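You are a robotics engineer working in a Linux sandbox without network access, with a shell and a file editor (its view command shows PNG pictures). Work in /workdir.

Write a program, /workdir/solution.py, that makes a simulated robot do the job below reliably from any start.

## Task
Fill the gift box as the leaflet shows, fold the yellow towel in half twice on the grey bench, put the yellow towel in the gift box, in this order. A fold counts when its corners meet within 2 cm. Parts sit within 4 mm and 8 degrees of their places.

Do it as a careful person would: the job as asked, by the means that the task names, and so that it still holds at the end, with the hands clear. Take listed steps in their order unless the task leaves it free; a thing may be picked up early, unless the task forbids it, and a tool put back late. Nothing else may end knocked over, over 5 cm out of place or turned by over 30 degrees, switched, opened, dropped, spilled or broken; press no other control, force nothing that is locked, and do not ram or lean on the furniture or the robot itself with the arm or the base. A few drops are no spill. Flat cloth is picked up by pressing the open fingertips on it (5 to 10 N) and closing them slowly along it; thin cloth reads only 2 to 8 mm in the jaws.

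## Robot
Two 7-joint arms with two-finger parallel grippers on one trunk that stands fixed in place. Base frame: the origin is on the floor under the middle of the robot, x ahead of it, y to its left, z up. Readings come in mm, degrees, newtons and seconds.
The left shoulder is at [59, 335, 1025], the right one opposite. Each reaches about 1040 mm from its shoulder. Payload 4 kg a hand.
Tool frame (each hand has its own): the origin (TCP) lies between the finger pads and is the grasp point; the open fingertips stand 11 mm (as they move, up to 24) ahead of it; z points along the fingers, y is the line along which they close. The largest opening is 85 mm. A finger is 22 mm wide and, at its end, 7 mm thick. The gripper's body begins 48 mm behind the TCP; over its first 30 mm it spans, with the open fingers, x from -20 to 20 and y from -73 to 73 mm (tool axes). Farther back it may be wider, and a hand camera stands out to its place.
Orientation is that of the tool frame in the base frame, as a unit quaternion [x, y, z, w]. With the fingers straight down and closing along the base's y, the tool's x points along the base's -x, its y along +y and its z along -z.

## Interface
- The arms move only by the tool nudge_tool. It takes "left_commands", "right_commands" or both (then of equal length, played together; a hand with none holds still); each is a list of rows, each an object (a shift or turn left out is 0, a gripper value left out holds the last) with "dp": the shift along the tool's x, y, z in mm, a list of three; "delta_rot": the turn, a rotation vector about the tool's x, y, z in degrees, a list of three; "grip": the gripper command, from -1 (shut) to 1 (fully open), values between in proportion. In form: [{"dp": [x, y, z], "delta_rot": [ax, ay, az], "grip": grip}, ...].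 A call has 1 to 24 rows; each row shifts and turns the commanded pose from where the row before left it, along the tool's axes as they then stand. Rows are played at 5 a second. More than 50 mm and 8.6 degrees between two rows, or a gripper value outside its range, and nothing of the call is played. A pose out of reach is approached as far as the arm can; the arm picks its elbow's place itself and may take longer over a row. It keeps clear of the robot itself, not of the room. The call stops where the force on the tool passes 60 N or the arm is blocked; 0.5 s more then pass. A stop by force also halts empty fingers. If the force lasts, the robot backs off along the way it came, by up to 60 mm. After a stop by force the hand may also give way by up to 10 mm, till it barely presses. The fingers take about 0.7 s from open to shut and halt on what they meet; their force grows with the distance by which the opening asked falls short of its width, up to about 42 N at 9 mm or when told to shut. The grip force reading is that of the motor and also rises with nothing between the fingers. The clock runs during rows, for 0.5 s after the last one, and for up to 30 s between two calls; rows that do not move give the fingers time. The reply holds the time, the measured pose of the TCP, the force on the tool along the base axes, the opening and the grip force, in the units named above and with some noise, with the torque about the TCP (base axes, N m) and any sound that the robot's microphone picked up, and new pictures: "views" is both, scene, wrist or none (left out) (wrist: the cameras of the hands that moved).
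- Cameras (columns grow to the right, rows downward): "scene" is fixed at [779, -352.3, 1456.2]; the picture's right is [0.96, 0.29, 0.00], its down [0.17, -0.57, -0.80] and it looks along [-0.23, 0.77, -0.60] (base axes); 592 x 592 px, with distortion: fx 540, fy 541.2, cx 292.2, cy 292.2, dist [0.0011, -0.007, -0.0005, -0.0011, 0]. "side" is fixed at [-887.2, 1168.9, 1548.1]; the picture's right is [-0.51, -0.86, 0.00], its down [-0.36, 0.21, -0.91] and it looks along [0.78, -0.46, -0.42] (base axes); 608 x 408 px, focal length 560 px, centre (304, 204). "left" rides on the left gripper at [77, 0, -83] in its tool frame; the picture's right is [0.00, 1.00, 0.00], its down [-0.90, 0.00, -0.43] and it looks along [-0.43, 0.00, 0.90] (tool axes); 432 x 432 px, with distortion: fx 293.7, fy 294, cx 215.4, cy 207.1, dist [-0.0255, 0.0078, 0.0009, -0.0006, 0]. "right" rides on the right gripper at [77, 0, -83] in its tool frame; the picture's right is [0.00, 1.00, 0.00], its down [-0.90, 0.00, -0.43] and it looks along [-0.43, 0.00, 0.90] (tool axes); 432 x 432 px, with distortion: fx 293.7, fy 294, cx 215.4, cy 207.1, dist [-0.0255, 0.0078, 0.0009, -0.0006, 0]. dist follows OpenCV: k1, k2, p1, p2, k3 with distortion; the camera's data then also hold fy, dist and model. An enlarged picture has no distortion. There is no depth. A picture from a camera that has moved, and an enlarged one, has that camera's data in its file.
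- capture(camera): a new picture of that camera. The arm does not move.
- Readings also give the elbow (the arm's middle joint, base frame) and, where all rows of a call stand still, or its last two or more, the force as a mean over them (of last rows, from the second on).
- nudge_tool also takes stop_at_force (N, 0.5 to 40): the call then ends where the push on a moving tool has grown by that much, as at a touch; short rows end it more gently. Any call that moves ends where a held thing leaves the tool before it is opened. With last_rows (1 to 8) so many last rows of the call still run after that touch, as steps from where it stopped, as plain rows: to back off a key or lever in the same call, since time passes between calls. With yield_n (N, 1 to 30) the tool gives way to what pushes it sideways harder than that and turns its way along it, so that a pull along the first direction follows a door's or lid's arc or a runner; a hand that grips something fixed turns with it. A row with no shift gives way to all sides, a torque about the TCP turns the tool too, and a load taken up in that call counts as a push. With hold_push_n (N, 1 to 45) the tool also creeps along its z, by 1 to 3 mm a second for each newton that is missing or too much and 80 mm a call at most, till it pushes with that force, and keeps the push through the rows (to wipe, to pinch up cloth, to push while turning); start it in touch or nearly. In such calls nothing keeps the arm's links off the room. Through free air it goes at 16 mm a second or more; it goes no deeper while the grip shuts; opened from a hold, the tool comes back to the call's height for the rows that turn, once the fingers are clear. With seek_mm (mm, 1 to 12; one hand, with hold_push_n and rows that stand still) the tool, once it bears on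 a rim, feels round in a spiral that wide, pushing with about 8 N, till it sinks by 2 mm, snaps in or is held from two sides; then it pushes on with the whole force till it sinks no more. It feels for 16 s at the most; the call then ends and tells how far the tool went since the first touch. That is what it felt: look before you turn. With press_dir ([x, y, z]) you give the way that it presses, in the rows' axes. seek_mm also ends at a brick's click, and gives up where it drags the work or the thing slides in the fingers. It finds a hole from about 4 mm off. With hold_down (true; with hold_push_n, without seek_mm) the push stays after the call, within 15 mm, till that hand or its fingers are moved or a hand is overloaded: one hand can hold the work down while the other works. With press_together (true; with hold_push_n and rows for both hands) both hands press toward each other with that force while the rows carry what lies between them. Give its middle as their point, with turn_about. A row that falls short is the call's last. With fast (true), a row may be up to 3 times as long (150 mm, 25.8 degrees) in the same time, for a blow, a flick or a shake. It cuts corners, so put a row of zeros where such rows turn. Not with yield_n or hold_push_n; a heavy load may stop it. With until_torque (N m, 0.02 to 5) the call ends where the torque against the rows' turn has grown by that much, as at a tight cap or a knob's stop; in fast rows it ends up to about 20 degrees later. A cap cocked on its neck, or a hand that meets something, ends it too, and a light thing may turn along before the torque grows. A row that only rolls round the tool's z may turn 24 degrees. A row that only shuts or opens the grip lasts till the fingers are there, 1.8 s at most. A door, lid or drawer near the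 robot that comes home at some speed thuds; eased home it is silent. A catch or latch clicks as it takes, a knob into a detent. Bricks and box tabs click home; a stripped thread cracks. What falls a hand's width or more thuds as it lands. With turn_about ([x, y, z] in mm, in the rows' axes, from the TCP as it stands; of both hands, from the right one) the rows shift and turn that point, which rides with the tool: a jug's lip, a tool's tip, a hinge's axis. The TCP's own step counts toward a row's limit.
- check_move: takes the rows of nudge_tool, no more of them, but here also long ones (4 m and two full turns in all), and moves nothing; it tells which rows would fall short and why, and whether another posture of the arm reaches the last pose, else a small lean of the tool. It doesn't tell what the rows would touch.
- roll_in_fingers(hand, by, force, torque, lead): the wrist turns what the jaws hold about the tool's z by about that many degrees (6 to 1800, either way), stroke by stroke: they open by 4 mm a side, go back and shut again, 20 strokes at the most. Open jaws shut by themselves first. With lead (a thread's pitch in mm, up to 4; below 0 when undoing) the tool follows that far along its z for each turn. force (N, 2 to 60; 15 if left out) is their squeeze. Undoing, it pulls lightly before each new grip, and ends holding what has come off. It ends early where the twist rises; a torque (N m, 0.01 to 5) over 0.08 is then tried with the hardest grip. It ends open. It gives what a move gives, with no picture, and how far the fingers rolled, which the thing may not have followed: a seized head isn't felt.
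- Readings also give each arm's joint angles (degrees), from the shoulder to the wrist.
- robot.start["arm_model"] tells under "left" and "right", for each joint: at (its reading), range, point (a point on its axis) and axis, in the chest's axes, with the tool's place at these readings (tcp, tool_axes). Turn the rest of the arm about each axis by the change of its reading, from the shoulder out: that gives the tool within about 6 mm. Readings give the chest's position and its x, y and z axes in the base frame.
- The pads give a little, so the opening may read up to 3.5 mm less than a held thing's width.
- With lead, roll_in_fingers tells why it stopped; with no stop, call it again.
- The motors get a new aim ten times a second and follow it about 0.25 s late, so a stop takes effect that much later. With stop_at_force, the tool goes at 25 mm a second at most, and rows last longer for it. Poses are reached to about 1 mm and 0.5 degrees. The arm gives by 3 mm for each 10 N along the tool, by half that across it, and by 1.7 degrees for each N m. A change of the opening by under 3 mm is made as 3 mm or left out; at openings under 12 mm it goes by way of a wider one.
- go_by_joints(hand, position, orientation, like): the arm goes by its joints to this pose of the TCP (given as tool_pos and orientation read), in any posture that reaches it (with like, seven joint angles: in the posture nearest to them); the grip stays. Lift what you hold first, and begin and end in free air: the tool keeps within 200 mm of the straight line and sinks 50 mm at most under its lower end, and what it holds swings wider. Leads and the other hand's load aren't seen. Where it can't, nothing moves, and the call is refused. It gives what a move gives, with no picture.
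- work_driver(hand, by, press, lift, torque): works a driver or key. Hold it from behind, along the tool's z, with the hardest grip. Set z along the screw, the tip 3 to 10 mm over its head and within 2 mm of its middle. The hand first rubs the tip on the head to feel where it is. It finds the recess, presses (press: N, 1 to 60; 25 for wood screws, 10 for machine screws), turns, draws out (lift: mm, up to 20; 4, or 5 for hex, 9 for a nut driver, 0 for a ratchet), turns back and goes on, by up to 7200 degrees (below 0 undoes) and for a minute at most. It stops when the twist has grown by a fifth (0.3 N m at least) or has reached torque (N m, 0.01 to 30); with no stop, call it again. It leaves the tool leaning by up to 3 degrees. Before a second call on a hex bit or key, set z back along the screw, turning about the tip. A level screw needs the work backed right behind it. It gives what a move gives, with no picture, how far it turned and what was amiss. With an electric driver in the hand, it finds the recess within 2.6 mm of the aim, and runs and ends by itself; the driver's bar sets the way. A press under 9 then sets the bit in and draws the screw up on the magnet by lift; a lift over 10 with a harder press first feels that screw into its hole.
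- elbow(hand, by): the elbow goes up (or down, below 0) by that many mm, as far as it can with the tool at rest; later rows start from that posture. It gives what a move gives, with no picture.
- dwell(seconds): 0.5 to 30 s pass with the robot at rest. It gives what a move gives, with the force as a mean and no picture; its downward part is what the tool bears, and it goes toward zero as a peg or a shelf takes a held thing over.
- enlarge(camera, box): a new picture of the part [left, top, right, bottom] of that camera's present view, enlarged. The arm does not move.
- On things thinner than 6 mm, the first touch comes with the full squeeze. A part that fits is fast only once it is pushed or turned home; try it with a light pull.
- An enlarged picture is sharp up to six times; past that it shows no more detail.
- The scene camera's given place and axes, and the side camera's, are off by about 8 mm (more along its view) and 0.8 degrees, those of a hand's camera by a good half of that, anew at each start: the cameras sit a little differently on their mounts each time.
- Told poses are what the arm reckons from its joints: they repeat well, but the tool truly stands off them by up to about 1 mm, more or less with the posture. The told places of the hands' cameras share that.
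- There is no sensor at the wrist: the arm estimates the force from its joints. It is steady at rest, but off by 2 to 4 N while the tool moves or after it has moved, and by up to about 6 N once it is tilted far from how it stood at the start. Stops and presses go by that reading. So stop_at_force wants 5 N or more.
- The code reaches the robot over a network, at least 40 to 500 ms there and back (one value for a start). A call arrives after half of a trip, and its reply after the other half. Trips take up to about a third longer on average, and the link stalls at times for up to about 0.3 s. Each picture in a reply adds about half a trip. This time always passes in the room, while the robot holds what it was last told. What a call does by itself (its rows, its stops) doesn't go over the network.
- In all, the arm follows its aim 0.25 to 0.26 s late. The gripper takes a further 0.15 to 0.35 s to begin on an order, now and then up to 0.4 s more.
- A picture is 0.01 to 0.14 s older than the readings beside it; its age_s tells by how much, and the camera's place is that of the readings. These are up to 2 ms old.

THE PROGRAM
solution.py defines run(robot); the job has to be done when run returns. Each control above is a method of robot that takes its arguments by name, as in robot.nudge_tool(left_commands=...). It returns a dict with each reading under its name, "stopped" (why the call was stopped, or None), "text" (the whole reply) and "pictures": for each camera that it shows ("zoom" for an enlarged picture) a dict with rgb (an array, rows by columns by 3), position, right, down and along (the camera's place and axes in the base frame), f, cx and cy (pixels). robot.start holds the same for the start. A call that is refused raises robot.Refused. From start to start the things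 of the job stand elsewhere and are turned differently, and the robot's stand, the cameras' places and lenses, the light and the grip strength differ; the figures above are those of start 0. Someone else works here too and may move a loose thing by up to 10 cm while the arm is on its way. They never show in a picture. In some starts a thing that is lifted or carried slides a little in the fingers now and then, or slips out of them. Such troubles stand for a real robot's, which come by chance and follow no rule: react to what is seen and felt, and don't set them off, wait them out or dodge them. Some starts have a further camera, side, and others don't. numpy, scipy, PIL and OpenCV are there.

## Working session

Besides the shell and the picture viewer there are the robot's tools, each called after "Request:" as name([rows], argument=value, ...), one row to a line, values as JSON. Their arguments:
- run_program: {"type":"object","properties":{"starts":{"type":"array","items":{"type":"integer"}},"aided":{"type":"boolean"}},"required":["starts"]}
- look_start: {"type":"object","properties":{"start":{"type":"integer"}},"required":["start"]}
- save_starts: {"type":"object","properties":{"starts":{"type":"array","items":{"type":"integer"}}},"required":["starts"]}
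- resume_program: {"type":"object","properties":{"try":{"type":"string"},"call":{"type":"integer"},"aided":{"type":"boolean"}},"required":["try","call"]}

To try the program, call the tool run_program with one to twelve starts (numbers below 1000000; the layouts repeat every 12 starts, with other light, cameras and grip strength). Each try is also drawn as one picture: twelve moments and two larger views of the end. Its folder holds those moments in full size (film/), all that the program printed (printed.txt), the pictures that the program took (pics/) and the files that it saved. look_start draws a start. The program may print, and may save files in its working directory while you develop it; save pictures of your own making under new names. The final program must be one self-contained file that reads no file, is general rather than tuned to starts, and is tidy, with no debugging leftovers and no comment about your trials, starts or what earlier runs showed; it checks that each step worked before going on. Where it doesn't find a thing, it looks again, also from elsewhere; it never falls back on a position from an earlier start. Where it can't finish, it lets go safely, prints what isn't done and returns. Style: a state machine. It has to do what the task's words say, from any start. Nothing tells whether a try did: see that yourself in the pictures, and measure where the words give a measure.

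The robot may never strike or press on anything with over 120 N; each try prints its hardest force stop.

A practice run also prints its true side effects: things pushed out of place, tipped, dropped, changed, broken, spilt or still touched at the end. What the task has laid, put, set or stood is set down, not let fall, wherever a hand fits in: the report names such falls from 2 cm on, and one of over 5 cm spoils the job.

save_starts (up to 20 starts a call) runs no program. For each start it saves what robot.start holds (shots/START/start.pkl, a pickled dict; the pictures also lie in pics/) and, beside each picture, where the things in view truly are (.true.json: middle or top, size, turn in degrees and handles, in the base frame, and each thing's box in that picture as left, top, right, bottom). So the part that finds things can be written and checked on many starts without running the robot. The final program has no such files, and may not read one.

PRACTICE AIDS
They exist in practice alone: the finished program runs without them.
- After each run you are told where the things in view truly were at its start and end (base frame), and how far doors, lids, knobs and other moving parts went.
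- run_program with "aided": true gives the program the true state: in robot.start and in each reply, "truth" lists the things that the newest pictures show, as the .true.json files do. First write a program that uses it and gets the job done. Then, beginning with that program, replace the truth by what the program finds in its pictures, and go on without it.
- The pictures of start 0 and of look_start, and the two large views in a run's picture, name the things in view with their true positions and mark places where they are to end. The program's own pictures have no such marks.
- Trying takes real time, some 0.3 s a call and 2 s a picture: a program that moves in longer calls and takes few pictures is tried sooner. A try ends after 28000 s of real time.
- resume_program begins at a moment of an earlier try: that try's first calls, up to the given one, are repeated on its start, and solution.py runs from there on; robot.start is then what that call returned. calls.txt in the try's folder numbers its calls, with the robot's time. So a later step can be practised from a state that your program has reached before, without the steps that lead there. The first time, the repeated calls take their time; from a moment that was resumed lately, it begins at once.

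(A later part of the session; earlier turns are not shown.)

```bash
cd /workdir/dev; wc -l m_*.py d_*.py; cat m_kin.py
```

```text
   119 m_box.py
   441 m_cloth.py
    91 m_col.py
   109 m_geo.py
    50 m_hand.py
     7 m_head.py
   266 m_job.py
    92 m_job1.py
   109 m_kin.py
   136 m_out.py
   327 m_pack.py
   409 m_part.py
   140 m_plan.py
   255 m_rig.py
    30 d_exp.py
     1 d_lim.py
    43 d_rec.py
     8 d_towel.py
  2633 total


# ---------------------------------------------------------------- arm kinematics

def turns_about(axis, rad):
    """A stack of rotation matrices about the y (1) or z (2) axis."""
    c, s = np.cos(rad), np.sin(rad)
    i, j = (0, 1) if axis == 2 else (2, 0)
    R = np.zeros(np.shape(rad) + (3, 3))
    R[..., axis, axis] = 1
    R[..., i, i], R[..., i, j], R[..., j, i], R[..., j, j] = c, -s, s, c
    return R


class Kinematics:
    """The arm as a ball shoulder, an elbow and a ball wrist; good to a few degrees."""

    SWIVELS = np.radians(np.arange(-80, 81, 10))

    def __init__(self, model, chest):
        point, axis, tcp = chest.apply(model["point"]), np.array(model["axis"]) @ chest.R.T, chest.apply(model["tcp"])
        self.facing = chest.R
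        self.shoulder = at_height(point[0], point[1][2])
        self.upper, self.fore = norm(point[3] - self.shoulder), norm(point[5] - point[3])
        self.hand = norm(tcp - point[5])
        self.sign = np.ones(7)
        self.sign[0::2] = np.sign([axis[0][2], axis[2] @ (point[3] - point[1]),
                                   axis[4] @ (point[5] - point[3]), axis[6] @ (tcp - point[5])])
        self.low, self.high = np.array(model["range"], float).T

    def span(self, pose):
        """How far the wrist is from the shoulder."""
        return norm(pose.backed(self.hand).p - self.shoulder)

    def postures(self, pose):
        """Joint angles, elbow places and swivel angles of the postures that reach the pose."""
        wrist = pose.p - self.hand * pose.R[:, 2]
        span = norm(wrist - self.shoulder)
        if not 230 < span < self.upper + self.fore - 8:
            return np.zeros((0, 7)), np.zeros((0, 3)), np.zeros(0)
        line = (wrist - self.shoulder) / span
        above = unit(UP - line * line[2])
        along = (span ** 2 + self.upper ** 2 - self.fore ** 2) / (2 * span)
        out = np.outer(np.cos(self.SWIVELS), above) + np.outer(np.sin(self.SWIVELS), np.cross(line, above))
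        elbow = self.shoulder + along * line + math.sqrt(self.upper ** 2 - along ** 2) * out
        a, b = unit(elbow - self.shoulder) @ self.facing, unit(wrist - elbow) @ self.facing
        found = []
        for back in (1, -1):
            q1, q2 = np.arctan2(back * a[:, 1], back * a[:, 0]), back * np.arccos(a[:, 2])
            R = turns_about(2, q1) @ turns_about(1, q2)
            f = np.einsum("nji,nj->ni", R, b)
            q3, q4 = np.arctan2(f[:, 1], f[:, 0]), np.arccos(f[:, 2])
            R = R @ turns_about(2, q3) @ turns_about(1, q4)
            W = R.transpose(0, 2, 1) @ self.facing.T @ (pose.R * [-1, -1, 1])
            for flip in (1, -1):
                q5 = np.arctan2(flip * W[:, 1, 2], flip * W[:, 0, 2])
                q6 = flip * np.arccos(np.clip(W[:, 2, 2], -1, 1))
                q7 = np.arctan2(flip * W[:, 2, 1], -flip * W[:, 2, 0])
                found.append(np.degrees(np.column_stack([q1, q2, q3, q4, q5, q6, q7])) * self.sign)
        return np.vstack(found), np.tile(elbow, (4, 1)), np.tile(np.degrees(self.SWIVELS), 4)

    def slack(self, q):
        return np.minimum(q - self.low, self.high - q).min(axis=-1)

    def strain(self, q, swivel):
        """Low for postures with the elbow up and the joints far from their ends."""
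        return (np.abs(swivel) * 0.5 + 0.15 * np.abs(q[:, 2]) + 0.1 * np.abs(q[:, 4]) + 0.05 * np.abs(q[:, 6])
                + 3 * np.maximum(0, 18 - self.slack(q)) + np.maximum(0, np.abs(q[:, 2]) - 85))

    def follow(self, poses, near=None, bound=False):
        """The best unbroken run of postures through the poses, as (strain, joint angles); None if there is none.

        It begins preferably near the given joint angles or, if `bound`, right at them."""
        cost = runs = None
        for pose in poses:
            q, elbow, swivel = self.postures(pose)
            ok = (self.slack(q) > 2) & (elbow[:, 2] > self.shoulder[2] - 60) & (np.abs(q[:, 4]) < 120)
            if not ok.any():
                return None
            q, own = q[ok], self.strain(q[ok], swivel[ok]) / len(poses)
            if runs is None:
                jump = 0.0 if near is None else np.abs(q - near).max(axis=1)
                cost = own + np.where(bound & (jump > 35), np.inf, 0.3 * jump)
                runs = q[:, None]
                continue
            jump = np.abs(q[:, None] - runs[None, :, -1]).max(axis=2)
            total = cost[None] + np.where(jump < 50, 0.1 * jump, np.inf)
            best = total.argmin(axis=1)
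            cost = total.min(axis=1) + own
            runs = np.concatenate([runs[best], q[:, None]], axis=1)
        return (float(cost.min()), runs[cost.argmin()]) if np.isfinite(cost.min()) else None

    def tool(self, q):
        """The tool's pose at these joint angles."""
        R, p = self.facing, self.shoulder
        for i, a in enumerate(np.radians(np.asarray(q) * self.sign)):
            R = R @ turns_about(1 if i % 2 else 2, a)
            if i % 2:
                p = p + R[:, 2] * (self.upper, self.fore, self.hand)[i // 2]
        return Pose(p, R * [-1, -1, 1])

    def stations(self, start, end, height):
        """Postures on the way from one to another, with the arm raised so that the tool is at least this high."""
        count, lifters = max(2, math.ceil(np.abs(end - start).max() / 45)), np.eye(7)[1::2]
        for q in np.linspace(start, end, count + 1)[1:-1]:
            for _ in range(25):
                if self.tool(q).p[2] < height:
                    q = q + 3 * unit([self.tool(q + step).p[2] - self.tool(q).p[2] for step in lifters]) @ lifters
            yield np.clip(q, self.low + 5, self.high - 5)
```

```bash
cd /workdir/dev; cat m_rig.py
```

```text
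# ---------------------------------------------------------------- cameras

class View:
    """One picture, freed of its distortion, with its camera; an enlarged one knows the whole picture it is part of."""

    def __init__(self, picture, camera, base, mount, tool=None, whole=None, opening=85.0):
        self.camera, self.mount, self.whole, self.opening, self.cache = camera, mount, whole, opening, {}
        axes = np.column_stack([picture["right"], picture["down"], picture["along"]])
        self.told = base * Pose(picture["position"], Rotation.from_matrix(axes).as_matrix())
        self.tool = Pose(tool.p, self.told.R @ HAND_CAMERA.R.T) if tool else None
        if tool:
            self.told = self.tool * HAND_CAMERA
        self.f = np.array([picture["f"], picture.get("fy", picture["f"])], float)
        self.c = np.array([picture["cx"], picture["cy"]], float)
        self.rgb = np.ascontiguousarray(picture["rgb"])
        self.size = np.array(self.rgb.shape[1::-1])
        if np.any(picture.get("dist", 0)):
            K = np.array([[self.f[0], 0, self.c[0]], [0, self.f[1], self.c[1]], [0, 0, 1]])
            maps = cv2.initUndistortRectifyMap(K, np.array(picture["dist"], float), None, K, self.rgb.shape[1::-1], cv2.CV_32FC1)
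            self.rgb = cv2.remap(self.rgb, *maps, cv2.INTER_CUBIC, borderMode=cv2.BORDER_REPLICATE)

    @property
    def pose(self):
        return self.told * Pose(self.mount[:3], from_rotvec(self.mount[3:]))

    def project(self, points, pose=None):
        q = (pose or self.pose).local(points)
        return q[..., :2] / np.maximum(q[..., 2:], 1.0) * self.f + self.c

    def rays(self, pixels):
        n = (np.asarray(pixels, float) - self.c) / self.f
        return unit(np.concatenate([n, np.ones(n.shape[:-1] + (1,))], axis=-1) @ self.pose.R.T)

    def on_level(self, pixels, z):
        rays, eye = self.rays(pixels), self.pose.p
        return eye + rays * ((z - eye[2]) / np.minimum(rays[..., 2], -1e-3))[..., None]

    def inside(self, pixels, margin=0.0):
        return ((pixels >= margin) & (pixels <= self.size - 1 - margin)).all(axis=-1)

    def pixels_per_mm(self, point):
        return self.f[0] / max(self.pose.local(point)[2], 1.0)


# ---------------------------------------------------------------- the robot

class Trouble(Exception):
    """A step did not work; the message says what was seen or felt."""


class Blocked(Trouble):
    """An arm did not get where it was to go."""


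class Arm:
    def __init__(self, rig, name):
        self.rig, self.name = rig, name
        self.kin = Kinematics(rig.robot.start["arm_model"][name], rig.base * Pose(rig.readings["chest position"]))
        self.opening = 85.0

    def read(self, what):
        return np.array(self.rig.readings[f"{self.name}_{what}"], float)

    @property
    def pose(self):
        return self.rig.base * Pose(self.read("tool_pos"), Rotation.from_quat(self.read("orientation")).as_matrix())

    def misses(self, pose):
        return norm(self.pose.p - pose.p) > 22 or turn_between(self.pose.R, pose.R) > 6

    @property
    def joints(self):
        return self.read("joint angles")

    @property
    def width(self):
        return float(self.read("width"))

    @property  #D
    def force(self):  #D
        return self.rig.base.R @ self.read("force")  #D


class Rig:
    """The robot's controls in the bench's frame: x along its front edge, y away from the robot, z up from its top."""

    def __init__(self, robot, bench):
        self.robot, self.readings, self.base = robot, dict(robot.start), bench.inverse()
        self.left, self.right = Arm(self, "left"), Arm(self, "right")
        self.mounts = {name: np.zeros(6) for name in ("left", "right", "scene", "side")}
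        self.lenses = {name: View(p, name, self.base, self.mounts[name]) for name, p in robot.start["pictures"].items()}

    def call(self, control, **arguments):
        reply = getattr(self.robot, control)(**arguments)
        self.readings.update(reply)
        return reply

    def rows(self, paths, speed, spin):
        """Rows that take each arm through its poses, all arms in step; also the pose after each row."""
        rows, poses = {arm: [] for arm in paths}, {arm: [arm.pose] for arm in paths}
        for goals in zip(*paths.values()):
            legs = {arm: (poses[arm][-1], goal) for arm, goal in zip(paths, goals)}
            count = max(max(norm(b.p - a.p) * 5 / speed, turn_between(a.R, b.R) * 5 / spin) for a, b in legs.values())
            count = max(1, math.ceil(count - 1e-6))
            for arm, (a, b) in legs.items():
                for i in range(count):
                    poses[arm].append(a.towards(b, (i + 1) / count) if i + 1 < count else b)
                    step = poses[arm][-2].inverse() * poses[arm][-1]
                    rows[arm].append({"dp": step.p.tolist(), "delta_rot": np.degrees(to_rotvec(step.R)).tolist()})
        return rows, poses

    def move(self, paths, speed=240.0, spin=41.0, opening=None, **options):
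        """Moves the arms along straight legs ({arm: [poses]}, mm/s, deg/s); returns why it stopped, or None.

        Where the hands come very near each other they creep, and stop at a touch."""
        rows, poses = self.rows(paths, speed, spin)
        if opening is not None:
            for arm in paths:
                rows[arm][0]["grip"], arm.opening = grip_command(opening), opening
        total = len(next(iter(rows.values())))
        gaps = [hands_gap(*pair) for pair in zip(*(poses.get(arm, [arm.pose] * (total + 1)) for arm in (self.left, self.right)))]
        size = 2 if min(gaps[1:]) < 10 else math.ceil(total / math.ceil(total / 24))
        if size == 2 and total > 2: note('NEARHANDS', np.round(gaps).astype(int).tolist())  #D
        for i in range(0, total, size):
            guard = {"stop_at_force": 12} if min(gaps[i + 1:i + size + 1]) < 10 else {}
            reply = self.call("nudge_tool", **{f"{a.name}_commands": rows[a][i:i + size] for a in paths}, **{**guard, **options})
            due = {arm: poses[arm][min(i + size, total)] for arm in paths}
            if not reply["stopped"] and any(arm.misses(due[arm]) for arm in paths):
                self.call("dwell", seconds=1.0)
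            if reply["stopped"] or any(arm.misses(due[arm]) for arm in paths):
                return reply["stopped"] or "fell short"
        return None

    def go(self, paths, **options):
        """A move that has to come to its end."""
        why = self.move(paths, **options)
        if why:
            raise Blocked(f"a move was cut short ({why})")

    def reaches(self, arm, poses):
        """Whether the arm can follow these poses from where it is, by the robot's own check."""
        reply = self.robot.check_move(**{f"{arm.name}_commands": self.rows({arm: poses}, np.inf, np.inf)[0][arm]})
        note('REACHES', reply["text"][:200])  #D
        return "fall short" not in reply["text"]

    def swing(self, arm, pose, like):
        """Goes to a pose in free air by the joints; tells whether there was a way."""
        told = self.base.inverse() * pose
        try:
            why = self.call("go_by_joints", hand=arm.name, position=told.p.tolist(),
                            orientation=Rotation.from_matrix(told.R).as_quat().tolist(), like=[float(a) for a in like])["stopped"]
        except self.robot.Refused:
            return False
        if why:
            raise Blocked(f"the {arm.name} arm was stopped on its way ({why})")
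        return True

    def travel(self, arm, goal, then=(), opening=None):
        """Goes through free air to the goal, in a posture from which the poses after it can be followed."""
        kin, ahead = arm.kin, densely([goal, *then])
        best = kin.follow(ahead, arm.joints)
        if best is None:
            raise Trouble(f"the {arm.name} arm cannot reach the place")
        for way in ways_between(arm.pose, goal):
            run = kin.follow(densely([arm.pose, *way]) + ahead[1:], arm.joints, bound=True)
            if run and np.abs(run[1][-1] - best[1][-1]).max() < 60:
                if not self.move({arm: way}, opening=opening):
                    return
                break
        high = kin.follow(densely([aloft(goal), goal]) + ahead[1:], arm.joints)
        entry, posture = (aloft(goal), high[1][0]) if high else (goal, best[1][0])
        if arm.pose.p[2] < SAFE_HEIGHT - 5:
            self.move({arm: [aloft(arm.pose)]})
        if not self.swing(arm, entry, posture):
            for station in kin.stations(arm.joints, posture, SAFE_HEIGHT + 40):
                self.swing(arm, kin.tool(station), station)
            if not self.swing(arm, entry, posture):
                raise Blocked(f"the {arm.name} arm finds no way to the place")
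        self.go({arm: [goal]}, opening=opening)

    def grip(self, arms, *openings, **options):
        """Sets the fingers to each of the openings in turn."""
        rows = [{"grip": grip_command(mm)} for mm in openings]
        for arm in arms:
            arm.opening = openings[-1]
        return self.call("nudge_tool", **{f"{arm.name}_commands": rows for arm in arms}, **options)["stopped"]

    def view(self, picture, camera, whole=None):
        arm = getattr(self, camera, None)
        return View(picture, camera, self.base, self.mounts[camera], arm and arm.pose, whole, arm and arm.width)

    def look(self, camera, steady=False):
        """A new picture; with `steady` the arm first comes fully to rest."""
        if steady:
            self.call("dwell", seconds=0.5)
        self.lenses[camera] = self.view(self.call("capture", camera=camera)["pictures"][camera], camera)
        return self.lenses[camera]

    def look_at(self, camera, point, radius):
        """An enlarged picture of the ball with this centre and radius, within the camera's last picture."""
        whole = self.lenses[camera]
        side = float(np.clip(2 * radius * whole.pixels_per_mm(point), whole.size.min() / 6, whole.size.min()))
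        corner = np.clip(whole.project(point) - side / 2, 0, whole.size - side)
        picture = self.call("enlarge", camera=camera, box=[int(v) for v in (*corner, *(corner + side))])["pictures"]["zoom"]
        return self.view(picture, camera, whole)


BENCH = Pose(510 * heading(45) + 740 * UP, turn(UP, -45))
HAND_CAMERA = Pose([76.8, 0.0, -83.0], frame([-0.4305, 0.0, 0.9026], [0.0, 1.0, 0.0]))
SAFE_HEIGHT = 230.0


def aloft(pose):
    """The pose drawn back and up to where the arm may swing freely."""
    way = unit(UP - pose.R[:, 2])
    return pose.shifted(way * max(0.0, SAFE_HEIGHT - pose.p[2]) / way[2])


def ways_between(a, b):
    """Ways through free air: straight, if the hand stays high enough so, and aloft, rolling either way round."""
    rim = [[x, y * side, z] for x, y, z in ((0, 45, 24), (102, 18, -78), (82, 47, -166), (0, 73, -60), (-56, 21, -86)) for side in (-1, 1)]
    lows = [pose.apply(rim)[:, 2].min() for pose in densely([a, b])]
    if min(lows) > min(lows[0], lows[-1], 110) - 12:
        yield [b]
    high_a, high_b = aloft(a), aloft(b)
    swing = unit(np.cross(a.R[:, 2], b.R[:, 2])) * math.radians(angle_between(a.R[:, 2], b.R[:, 2]))
    roll = azimuth((from_rotvec(swing) @ a.R).T @ b.R[:, 0])
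    for roll in (roll, roll - math.copysign(360, roll)):
        yield [*(Pose(high_a.p + t * (high_b.p - high_a.p), from_rotvec(t * swing) @ a.R @ turn(UP, t * roll)) for t in np.linspace(0, 1, 5)), b]


def viewpoint(arm, target, side, tilt, distance):
    """The pose from which the hand's camera, on that side and tilted outward, has the target above the fingers."""
    about = np.cross(level(target - arm.kin.shoulder), UP)
    for lean in sorted(range(-70, 71, 2), key=abs):
        R = turn(about, lean) @ tool_down(side, -tilt)
        pose = Pose(target - R @ HAND_CAMERA.apply(distance * unit([0, -0.15, 1])), R)
        if 300 < arm.kin.span(pose) < 695:
            return pose
    raise Trouble(f"the {arm.name} arm cannot get a view of the place")


def densely(poses):
    """The path through the poses, in steps that the arm's postures can be followed along."""
    path = [poses[0]]
    for a, b in zip(poses, poses[1:]):
        count = math.ceil(max(norm(b.p - a.p) / 70, turn_between(a.R, b.R) / 18, 0.5))
        path += [a.towards(b, (i + 1) / count) for i in range(count)]
    return path


def grip_command(mm):
    return float(np.clip(mm / 42.5 - 1, -1, 1))
```

```bash
cd /workdir/dev; cat m_cloth.py
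```

```text
# ---------------------------------------------------------------- handling the towel

ALONG, AWAY = heading(0), heading(90)
# In the second fold the inner layers come out longer than the outer ones by this much. The first fold is
# laid askew, so that this excess is shared between the two ends of the hem.
INNER_EXCESS, SKEW = 23.0, 2.75
ONCE_FOLDED, TWICE_FOLDED = np.array([283.0, 210.0]), np.array([146.0, 213.0])
# The folded towel is gripped this far from its corners, with its hem standing out this far over the bench's edge.
HOLD, OVERHANG = 58.0, 32.0
# The fingertips' way with it as (y, z, pitch): up from the bench's edge, and down along the bay.
LIFTING = ((3, 18, 28), (15, 48, 45), (53, 98, 65), (113, 153, 80), (163, 218, 88), (163, 300, 88))
LAYING = ((92, 300, 88), (100, 180, 88), (72, 148, 85), (5, 95, 75), (-45, 56, 65), (-75, 30, 55))


def fingertip(R):
    """The lowest edge of the shut fingertips, in the tool's frame."""
    return np.array([np.clip(-63 * R[2, 0], -11, 11), 0.0, 24.0])


def touching(arm, touch, R, about=None, span=708.0):
    """The pose with the fingertips at `touch`, leaned from R about the axis no more than the arm's reach demands."""
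    about = np.cross(level(touch - arm.kin.shoulder), UP) if about is None else about
    for lean in sorted(range(-85, 86), key=abs):
        leaned = turn(about, lean) @ R
        pose = Pose(touch - leaned @ fingertip(leaned), leaned)
        if leaned[2, 2] < 0 and 258 < arm.kin.span(pose) < span:
            return pose
    raise Trouble(f"the {arm.name} hand cannot reach the towel")


def flat_tool(pitch, yaw, side):
    """Fingers that close on the faces of level cloth: pointing along y but for the yaw, then pitched down."""
    return turn(ALONG, -pitch) @ frame(heading(90 + yaw), heading(90 + yaw + 90 * side))


def upward(pose):
    """The way along the closing line from the lower finger to the upper one."""
    return pose.R[:, 1] * np.sign(pose.R[2, 1])


class Pinch:
    """Where and how a hand takes up cloth: the pose at the touch, the opening, and its drift per mm of closing."""

    def __init__(self, pose, opening, drift=np.zeros(3), clear=20.0):
        self.pose, self.opening, self.drift, self.clear = pose, opening, drift, clear

    @classmethod
    def at_corner(cls, arm, tip, camera_side, lean=0.0):
        R = tool_down(camera_side, lean)
        pose = touching(arm, at_height(tip.p + 16 * tip.inward, 0), R, R[:, 1], 712)
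        return cls(pose, 48.0, R[:, 1] * np.clip(1.41 * R[:, 1] @ tip.inward, -1, 1) * 0.42, 22.0 if tip.flaw < 1 else 45.0)

    @classmethod
    def across(cls, arm, edge, inward, R, about, bite=38.0, drift=0.0, clear=20.0):
        """One finger comes down beside the edge, the other one `bite` inside it."""
        pose = touching(arm, at_height(edge + inward * (bite - 12) / 2, 0), R, about, 718)
        return cls(pose, bite + 12, inward * drift, clear)


class Cloth:
    """Both hands' work on the towel, in the free lane between the board and the box."""

    def __init__(self, rig, box, board, obstacles):
        self.rig, self.left, self.right, self.obstacles = rig, rig.left, rig.right, obstacles
        rim = resample(box.apply(Solid(BOX).corners()[:4]), 5.0)
        board_edge, box_edge = board.apply(Board.pieces[0][0].corners())[:, 0].max(), rim[rim[:, 1] < 270, 0].min(initial=320)
        self.bounds = board_edge, box_edge
        self.lane = Pose([min(max(box_edge - 200, board_edge + 150, -10), box_edge - 165), 0.0, 0.0])
        self.edge = Pose([min(box_edge - 97, 150), -OVERHANG, 0.0])
        self.missed = []
        note('LANE', self.lane.p[0], np.array(self.bounds))  #D

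    def spot(self, x, y, z):
        return self.lane.apply([x, y, z])

    def grasp(self, arm):
        return arm.pose.apply(fingertip(arm.pose.R))

    def apart(self):
        return norm(self.grasp(self.left) - self.grasp(self.right))

    def holding(self, *arms):
        if any(arm.width < 1.3 for arm in arms):
            raise Trouble("the towel slipped from the fingers")

    def stand_by(self):
        """The right hand waits before the bench with the front of the lane in its camera's view."""
        pose = Pose(self.spot(175, -60, 170), tool_down(135, 38))
        if self.right.misses(pose):
            self.rig.travel(self.right, pose, opening=50.0)

    def survey(self, x=0.0, z=4.0):
        self.rig.travel(self.left, Pose(self.spot(x, 95, 325), tool_down(90, 18)), opening=85.0)
        return outline(self.rig.look("left"), z)

    def make_room(self):
        self.rig.travel(self.left, Pose(self.spot(-280, 130, 280), tool_down(90, 10)))

    def part_arms(self):
        """Takes the empty hands out of each other's way."""
        self.lift_empty_hands()
        for arm, step in 2 * [(self.left, self.make_room), (self.right, lambda: self.rig.travel(self.right, RIGHT_PARKED))]:
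            if arm not in self.busy():
                with contextlib.suppress(Trouble):
                    step()

    def has_room(self, pinch, other):
        """Whether the pinch keeps clear of the things on the bench, and of the other hand at this pose."""
        return (clearance(pinch.pose.shifted(4 * UP).apply(hand_points(pinch.opening)), self.obstacles, 2.0) > 1
                and all(hands_gap(pinch.pose.shifted(z * UP), other) > 26 for z in (0, 40, 80)))

    def pinch(self, pinches, push=7.0):
        """Presses the open fingertips on the cloth and closes them slowly along it."""
        rig = self.rig
        for arm, pinch in pinches.items():
            rig.travel(arm, pinch.pose.shifted((pinch.clear + 55) * UP), [pinch.pose], opening=pinch.opening)
        rig.go({arm: [pinch.pose.shifted(pinch.clear * UP)] for arm, pinch in pinches.items()})
        rows = {}
        for arm, pinch in pinches.items():
            rig.move({arm: [pinch.pose.backed(finger_reach(pinch.opening) - 24).shifted(-3 * UP)]}, speed=25, stop_at_force=5)
            openings = [*np.linspace(pinch.opening, 12, 7), 0.0]
            rows[f"{arm.name}_commands"] = [
                {"grip": grip_command(b), "dp": (pinch.pose.R.T @ pinch.drift * (a - max(b, 6)) + [0, 0, 0.01]).tolist()}
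                for a, b in zip(openings, openings[1:])] + [{}] * 3
        if rig.call("nudge_tool", **rows, hold_push_n=push)["stopped"]:
            rig.grip(list(pinches), 0.0, 0.0, 0.0, hold_push_n=push)
        for arm in pinches:
            arm.opening = 0.0
            note('PINCH', arm.name, 'w', arm.width, self.grasp(arm).round(), 'lean', angle_between(arm.pose.R[:, 2], -UP), near_corner(rig, self.grasp(arm)), hands_gap(self.left.pose, self.right.pose))  #D
        empty = [self.grasp(arm) for arm in pinches if arm.width < 1.3]
        self.missed = self.missed + empty if empty else []
        if empty:
            self.let_go(*pinches)
            raise Trouble("the fingers did not get hold of the towel")

    def let_go(self, *arms):
        self.rig.grip(arms, 50.0)
        self.rig.move({arm: [arm.pose.backed(45).shifted(15 * UP), arm.pose.backed(70).shifted(60 * UP)] for arm in arms})

    def two_hands(self, frame, left_x, right_x, way, speed=180.0, facing=40.0):
        """Both hands carry the towel through (y, z, left lean, right lean), their cameras turned inward by `facing`."""
        ahead, axis = azimuth(frame.R[:, 1]), frame.R[:, 0]
        left = [touching(self.left, frame.apply([left_x, y, z]), tool_down(ahead - facing, lean, ahead), axis) for y, z, lean, _ in way]
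        right = [touching(self.right, frame.apply([right_x, y, z]), tool_down(ahead + facing, lean, ahead), axis, 712) for y, z, _, lean in way]
        self.rig.go({self.left: left, self.right: right}, speed=speed)
        self.holding(self.left, self.right)

    def busy(self):
        """The hands that hold the towel."""
        return [arm for arm in (self.left, self.right) if arm.opening == 0 and arm.width > 1.3]

    def lift_empty_hands(self):
        for arm in (self.left, self.right):
            if arm not in self.busy() and arm.pose.p[2] < 75:
                self.let_go(arm)

    def set_down(self):
        """Lowers whatever the hands hold into the lane and lets go."""
        held, ways = self.busy(), {}
        self.lift_empty_hands()
        if len(held) == 1:
            self.part_arms()
        for arm in held:
            x = 0 if len(held) == 1 else 90 if arm is self.right else -90
            tip = self.grasp(arm)
            high = max(tip[2], 60) if self.bounds[0] < tip[0] < self.bounds[1] else 420
            ways[arm] = [arm.pose.shifted((high - tip[2]) * UP),
                         *(touching(arm, self.spot(x, y, z), tool_down(90)) for y, z in ((100, high), (190, 45)))]
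        if held:
            self.rig.move(ways, speed=150.0)
            self.let_go(*held)

    # Opening out

    def free_tips(self, ring):
        return [t for t in tips(ring) if -10 < t.p[1] < 350 and t.angle < 150
                and clearance(at_height(t.p + 16 * t.inward, 4)[None], self.obstacles) > 1]

    def tell(self, found):  #D
        held = self.grasp(self.right)  #D
        note('TIPS', ' '.join(f'({t.p[0]:.0f},{t.p[1]:.0f} f{t.flaw:.1f} d{norm(t.p - held):.0f} {near_corner(self.rig, t.p)})' for t in found))  #D

    def pinch_left(self, tip, low=20.0, high=160.0, lean=0.0):
        return Pinch.at_corner(self.left, tip, np.clip(wrap(azimuth(tip.inward) - 90) + 90, low, high), lean)

    def pinch_right(self, tip):
        outward = azimuth(tip.p - self.right.kin.shoulder)
        return Pinch.at_corner(self.right, tip, outward + np.clip(wrap(azimuth(tip.inward) - outward), -2, 18))

    def pinch_top(self, ring):
        R = tool_down(90)
        return Pinch(touching(self.left, at_height(ring.mean(axis=0), 0), R, R[:, 1]), 42.0, clear=55.0)

    def best_tip(self, ring):
        """The pinch for the tip of the heap that looks most like a corner; None if the hand gets at none."""
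        found = sorted(self.free_tips(ring), key=lambda t: t.flaw + 6 * sum(norm(level(t.p - p)) < 40 for p in self.missed))
        self.tell(found)  #D
        return next((pinch for pinch in map(self.pinch_left, found) if self.has_room(pinch, self.right.pose)), None)

    def one_hand(self, way, speed=200.0):
        """The left hand carries the towel along the lane through (y, z)."""
        self.rig.go({self.left: [touching(self.left, self.spot(-15, y, z), tool_down(60, 8, 90)) for y, z in way]}, speed=speed)
        self.holding(self.left)

    def wipe_end(self, short):
        """The left hand draws the hanging towel over the bench's edge, so that its lowest corner trails; returns the pinch for it."""
        self.rig.go({self.left: [self.left.pose.shifted(130 * UP)]})
        if abs(self.left.joints[2]) > 20:
            self.rig.call("elbow", hand="left", by=100)
        self.one_hand([(130, 400), (60, 520)], 240.0)
        self.one_hand([(-70, 520), (-70, 170), (150, 130) if short else (200, 170)], 200.0)
        for stage in [(200, 170), (255, 200), (335, 200), None][0 if short else 1:]:
            ring = outline(self.rig.look("right"), 4.0)
            if ring[:, 1].min() > 12 or stage is None:
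                found = [t for t in self.free_tips(ring) if t.p[1] < min(ring[:, 1].min() + 30, 185)]
                self.tell(found)  #D
                for pinch in map(self.pinch_right, sorted(found, key=lambda t: t.p[1] + 5 * min(t.flaw, 4))):
                    if self.has_room(pinch, self.left.pose):
                        return pinch
                if stage is None or not found:
                    break
            self.one_hand([stage], 160.0)
        raise Trouble("no end of the towel lies free")

    def stretch(self):
        """Lifts the towel in both hands and draws them apart until it pulls; returns how far apart they are."""
        ways = {arm: [arm.pose.shifted(60 * UP)] for arm in (self.left, self.right) if arm.pose.p[2] < 150}
        if self.left in ways and self.apart() < 230:
            ways[self.left] = [self.left.pose.shifted(60 * UP - 35 * ALONG)]
        self.rig.go(ways)
        width = max(self.apart(), 190.0)
        self.two_hands(self.lane, 140 - width, 140, [(110, 300, 0, 40), (60, 440, 5, 38)])
        away = self.left.pose.shifted(min(0, width - 455) * ALONG)
        for _ in range(3):
            taut = self.rig.move({self.left: [away]}, speed=24.0, stop_at_force=5)
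            note('TAUT', width, self.apart(), taut and taut[:7], self.left.width, self.right.width, cs(self.rig))  #D
            if taut:
                self.rig.move({self.left: [self.left.pose.shifted(8 * ALONG)]})
            if self.apart() > 222:
                break
        self.holding(self.left, self.right)
        return self.apart()

    def lay_wide(self, width):
        """Wipes the stretched towel over the bench's edge, lays its hanging corners in front and frees the left hand."""
        depth = np.interp(width, [300, 455], [330, 215])
        self.two_hands(self.lane, 160 - width, 160, [(-65, 400, 0, 25), (-65, depth - 70, 0, 15),
                                                     (170, depth - 80, 0, 40), (235, depth - 145, 0, 45)], 170.0)
        self.rig.go({self.left: [touching(self.left, self.spot(max(180 - width, -170), 265, 55), tool_down(60))],
                     self.right: [touching(self.right, self.grasp(self.right), tool_down(95, 45, 90), ALONG, 712)]}, speed=150.0)
        self.let_go(self.left)

    def next_corner(self):
        """Brings the left hand near the corner that shares a short hem with the one in the right hand; returns its pinch, or None."""
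        held = self.grasp(self.right)
        found = [t for t in self.free_tips(self.survey(-40)) if t.p[1] < held[1] - 50]
        self.tell(found)  #D
        found = [t for t in found if 110 < norm(t.p - held) < SHORT + 5 and t.p[0] < held[0] - 20 and t.flaw < 2.5]
        for tip in sorted(found, key=lambda t: t.flaw + (norm(t.p - held) < 170)):
            for side, lean in ((140, -15), (140, -28), (170, -28), (175, -40)):
                pinch = self.pinch_left(tip, side, side + 10, lean)
                if self.has_room(pinch, self.right.pose):
                    self.rig.travel(self.left, pinch.pose.shifted(170 * UP - 70 * ALONG), [pinch.pose], opening=pinch.opening)
                    return pinch
        return None

    def front_corners(self, ring):
        """A pinch for each hand, if two corners lie free in front, well apart; else None."""
        a, b = near_end(ring)
        if a and max(a.flaw, b.flaw) < 1 and b.p[0] - a.p[0] > 190 and 0 < b.p[1] < 140 and a.p[1] > 0:
            left, right = self.pinch_left(a), self.pinch_right(b)
            if self.has_room(left, right.pose) and self.has_room(right, left.pose):
                return {self.left: left, self.right: right}
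        return None

    def lay_aside(self):
        self.rig.go({self.right: [touching(self.right, self.spot(120, 230, 45), tool_down(120))]})
        self.let_go(self.right)

    def lay_flat(self, width):
        """Wipes the towel, held by a short hem, over the bench's edge and lays it down with the other hem in front."""
        half = width / 2
        self.two_hands(self.lane, -half, half, [(-60, 440, 15, 35), (-60, 290, 10, 25), (90, 255, 15, 35), (235, 215, 20, 55),
                                                (270, 155, 20, 62), (230, 135, 15, 55), (185, 85, 5, 45), (170, 35, 0, 42)], 150.0)
        self.let_go(self.left, self.right)

    def slide(self, hem, goal, inside, **pressing):
        """The left hand's fingertips press lightly on the towel, this far inside its hem, and take the hem to the goal."""
        arm = self.left
        pose = touching(arm, hem.apply([0, inside, 0]), hem.R @ tool_down(90))
        self.rig.travel(arm, pose.shifted(85 * UP), [pose], opening=70.0)
        self.rig.go({arm: [pose.shifted(38 * UP)]})
        self.rig.move({arm: [pose.shifted(-10 * UP)]}, speed=25.0, stop_at_force=5)
        self.rig.move({arm: [goal * hem.inverse() * arm.pose]}, speed=70.0, **pressing)
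        self.rig.move({arm: [arm.pose.shifted(70 * UP)]})

    def slide_forward(self, a, b):
        """Draws the flat towel's hem, from a to b, to the front of the lane."""
        self.slide(Pose(level(a + b) / 2, turn(UP, azimuth(b - a))), Pose(self.spot(0, 26, 0)), 35.0, hold_push_n=4)

    # Folding

    def take_hem(self, a, b):
        """Takes the near hem by its ends a and b."""
        along = unit(level(b - a))
        inward = np.cross(UP, along)
        ahead = azimuth(inward)
        self.pinch({self.left: Pinch.across(self.left, a + 14 * along, inward, tool_down(ahead - 90, 2, ahead), inward),
                    self.right: Pinch.across(self.right, b - 14 * along, inward, tool_down(ahead + 90, 2, ahead), along)})
        note('TOOK', a, b, cs(self.rig))  #D
        half = self.apart() / 2
        self.two_hands(self.lane, -half, half, [(50, 50, 0, 10), (50, 200, 0, 30)], 200.0, 90.0)
        return half

    def lay_half(self, half):
        """Wipes the hanging towel over the bench's edge and lays its lower half flat; returns the frame of its hem, or None."""
        self.two_hands(self.lane, -half, half, [(50, 330, 10, 35), (10, 400, 15, 35)], 200.0, 90.0)
        self.two_hands(self.lane, -half, half, [(-60, 400, 15, 25), (-60, 270, 10, 15), (90, 235, 10, 35), (255, 228, 5, 60)], 150.0, 90.0)
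        self.two_hands(self.lane, -half, half, [(272, 180, -15, 62)], 100.0, 90.0)
        hem = self.lower_hem(Pose(self.spot(0, 40, 0)), 50.0)
        return hem if hem and abs(azimuth(hem.R[:, 0])) < 7 and hem.p[1] > 12 else None

    def corner_near(self, arm, spot, leeway):
        found = [t for t in tips(outline(self.rig.look(arm.name), 4.0)) if norm(level(t.p - spot)) < leeway and t.flaw < 3]
        note('CORNER', arm.name, [(t.p[:2].round(1).tolist(), round(float(t.flaw), 1), t.runs, near_corner(self.rig, t.p)) for t in found])  #D
        return min(found, key=lambda t: t.flaw, default=None)

    def lower_hem(self, expected, leeway, both=False):
        """The frame at the middle of the hem that lies on the bench, from its corners as the hands' cameras see them."""
        ends = expected.apply([[-SHORT / 2, 0, 0], [SHORT / 2, 0, 0]])
        left = self.corner_near(self.left, ends[0], leeway)
        right = both and self.corner_near(self.right, ends[1], leeway)
        if right:
            ends = np.array([left.p if left else ends[0], right.p])
            return Pose(level(ends.mean(axis=0)), turn(UP, azimuth(ends[1] - ends[0])))
        if left:
            along = expected.R[:, 0] if both else left.squareness()
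            return Pose(level(left.p + along * SHORT / 2), turn(UP, azimuth(along)))
        return None

    def fold_down(self, half, hem):
        """Lays the hem in the hands on the one on the bench, which it looks at again on the way."""
        for i, way in enumerate(([(190, 160, -15, 55), (160, 135, -10, 45), (120, 100, 0, 35)], [(75, 55, 0, 25)], [(45, 32, 0, 20)], [(27, 22, 0, 15)])):
            if i:
                hem = self.lower_hem(hem, 25.0, both=i > 1) or hem
            note('HEM', hem.apply([[-140, 0, 0], [140, 0, 0]])[:, :2], cs(self.rig))  #D
            self.two_hands(hem * Pose([0, LONG / 2, 0], turn(UP, -SKEW)) * Pose([0, 1 - LONG / 2, 0]), -half, half, way, 110.0, 90.0)
        note('LOW', self.grasp(self.left).round(), self.grasp(self.right).round(), cs(self.rig))  #D
        self.slip_out([self.left, self.right], hem.R @ [0, -20, 12], 50.0)
        note('GAP1', gaps(self.rig, 1))  #D

    def slip_out(self, arms, shift, opening):
        """Opens the fingers while they move off the cloth's edge, and lifts them."""
        self.rig.move({arm: [arm.pose.shifted(shift * [0.4, 0.4, 0.25]), arm.pose.shifted(shift)] for arm in arms}, speed=40.0, opening=opening)
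        self.rig.move({arm: [arm.pose.shifted(40 * UP), arm.pose.shifted(40 * UP).backed(55)] for arm in arms})

    def fold_again(self, ring):
        """Takes the right edge of the folded towel in both hands and lays it on the left one."""
        left, right, frame = self.left, self.right, Oblong(ring).frame
        near_left, near_right, far_right = (bounding_corner(ring, frame, ways) for ways in ((-1, -1), (1, -1), (1, 1)))
        way, side = unit(near_left - near_right), unit(far_right - near_right)
        middle, inward = (near_right + near_left - INNER_EXCESS / 2 * way) / 2, np.cross(UP, side)
        edges, shy = {left: far_right - 24 * side, right: near_right + 14 * side}, np.clip(-0.2 * (near_left[0] + 140), 0, 10)

        def axes(tilt, lean):
            return turn(-inward, lean) @ tool_down(azimuth(side), tilt, azimuth(inward))

        def path(arm, turns, span):
            r = (middle - edges[arm]) @ way
            arc = [(45, 25), (80, 70), (r, r - 38), (r + 45, 72), (2 * r - 33, 36)]
            return [touching(arm, edges[arm] + d * way + z * UP, axes(*pair), inward, span) for (d, z), pair in zip(arc, turns)]

        note('EDGES', near_left, near_right, far_right, cs(self.rig))  #D
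        self.pinch({left: Pinch.across(left, edges[left], inward, axes(7, 0), inward, drift=0.5),
                    right: Pinch.across(right, edges[right], inward, axes(7, 20), inward, drift=0.5)})
        note('TOOK', cs(self.rig))  #D
        self.rig.go({left: path(left, [(5, 0)] + [(0, 0)] * 4, 708),
                     right: path(right, [(5, 25), (0, 30), (5, 33), (10 + shy, 32), (15 + shy, 30)], 716)}, speed=100.0)
        self.holding(left, right)
        note('LOW', self.grasp(self.left).round(), self.grasp(self.right).round(), cs(self.rig))  #D
        self.slip_out([left, right], 45 * way + 5 * UP, 55.0)
        note('GAP2', gaps(self.rig, 2))  #D

    # Carrying

    def see_stack(self, x):
        """The outline of the twice folded towel, which is expected at x, from right above it."""
        ring = self.survey(x - self.lane.p[0], 14.0)
        return ring if abs(ring[:, 0].mean() - x) < 45 else self.survey(ring[:, 0].mean() - self.lane.p[0], 14.0)

    def is_at_edge(self, stack):
        x, y, _ = stack.frame.apply([HOLD, 0, 0])
        return abs(azimuth(stack.frame.R[:, 0])) < 7 and abs(y + OVERHANG + 6) < 11 and abs(x - HOLD + TWICE_FOLDED[0] / 2 - self.edge.p[0]) < 30

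    def slide_to_edge(self, stack):
        """Slides the folded towel until its open end stands out over the bench's edge, where fingers fit round it."""
        self.slide(stack.frame * Pose([stack.size[0] / 2, 0, 0]), self.edge, 85.0)

    def ways_into(self, bay, x):
        """The hand's ways from the hem at x into the bay, best first: the frame it lays along, and its poses."""
        arm, ways = self.left, []
        for end, yaw, side in itertools.product((bay, bay * spun(180)), range(-20, 31, 10), (-1, 1)):
            places = [(Pose([x, 0, 0]), ALONG, step) for step in LIFTING]
            about = unit(np.cross(level(end.p - arm.kin.shoulder), UP)) + 2 * end.R[:, 0]
            places += [(end * Pose([HOLD - TWICE_FOLDED[0] / 2, 0, 0]), about, step) for step in LAYING]
            wished = [place.R @ flat_tool(pitch, yaw, side) for place, _, (_, _, pitch) in places]
            with contextlib.suppress(Trouble):
                poses = [touching(arm, place.apply([0, y, z]), R, about, 714) for (place, about, (y, z, _)), R in zip(places, wished)]
                run = arm.kin.follow(densely([poses[0].shifted([0, -45, -20]), *poses]), arm.joints)
                if run:
                    ways.append((run[0] + 6 * max(turn_between(pose.R, R) for pose, R in zip(poses, wished)) + abs(yaw), end, poses))
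        return [way[1:] for way in sorted(ways, key=lambda way: way[0])]

    def take_stack(self, stack, bay):
        """Grips all layers of the overhanging hem by their faces; returns the frame to lay along and the way there."""
        arm, rig = self.left, self.rig
        for end, (grip, *way) in self.ways_into(bay, stack.frame.apply([HOLD, 0, 0])[0])[:6]:
            wide = grip.shifted(4 * AWAY - 22 * upward(grip))
            rig.travel(arm, wide.shifted(-55 * AWAY), [wide], opening=85.0)
            if rig.reaches(arm, [wide, grip, *way]):
                rig.go({arm: [wide]}, speed=60.0)
                step = (grip.R.T @ (grip.p - wide.p) / 5).tolist()
                rig.call("nudge_tool", left_commands=[{"dp": step, "grip": grip_command(mm)} for mm in np.linspace(72, 20, 5)] + [{"grip": -1}])
                arm.opening = 0.0
                note('STACK', arm.width, gaps(rig, 2))  #D
                self.holding(arm)
                return end, way
        raise Trouble("the arm finds no way to carry the towel")

    def lay_in(self, end, way):
        """Lets the folded towel hang from the fingers, and lays it along the bay with its closed end first."""
        arm, rig = self.left, self.rig
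        for leg in (way[:len(LIFTING) - 1], way[len(LIFTING) - 1:len(LIFTING)], way[len(LIFTING):]):
            rig.go({arm: leg}, speed=120.0, spin=30.0)
            note('LEG', arm.width, self.grasp(arm).round(), gaps(rig, 2))  #D
            self.holding(arm)
        rig.move({arm: [arm.pose.shifted(d * upward(arm.pose)) for d in (8, 14)]}, speed=40.0, opening=38.0)
        rig.move({arm: [arm.pose.shifted(end.R @ step) for step in ([0, -28, 10], [0, -45, 70])]}, speed=50.0)
        note('GAP3', gaps(rig, 2), end.local(corners(rig)).round() if corners(rig) is not None else '')  #D
```

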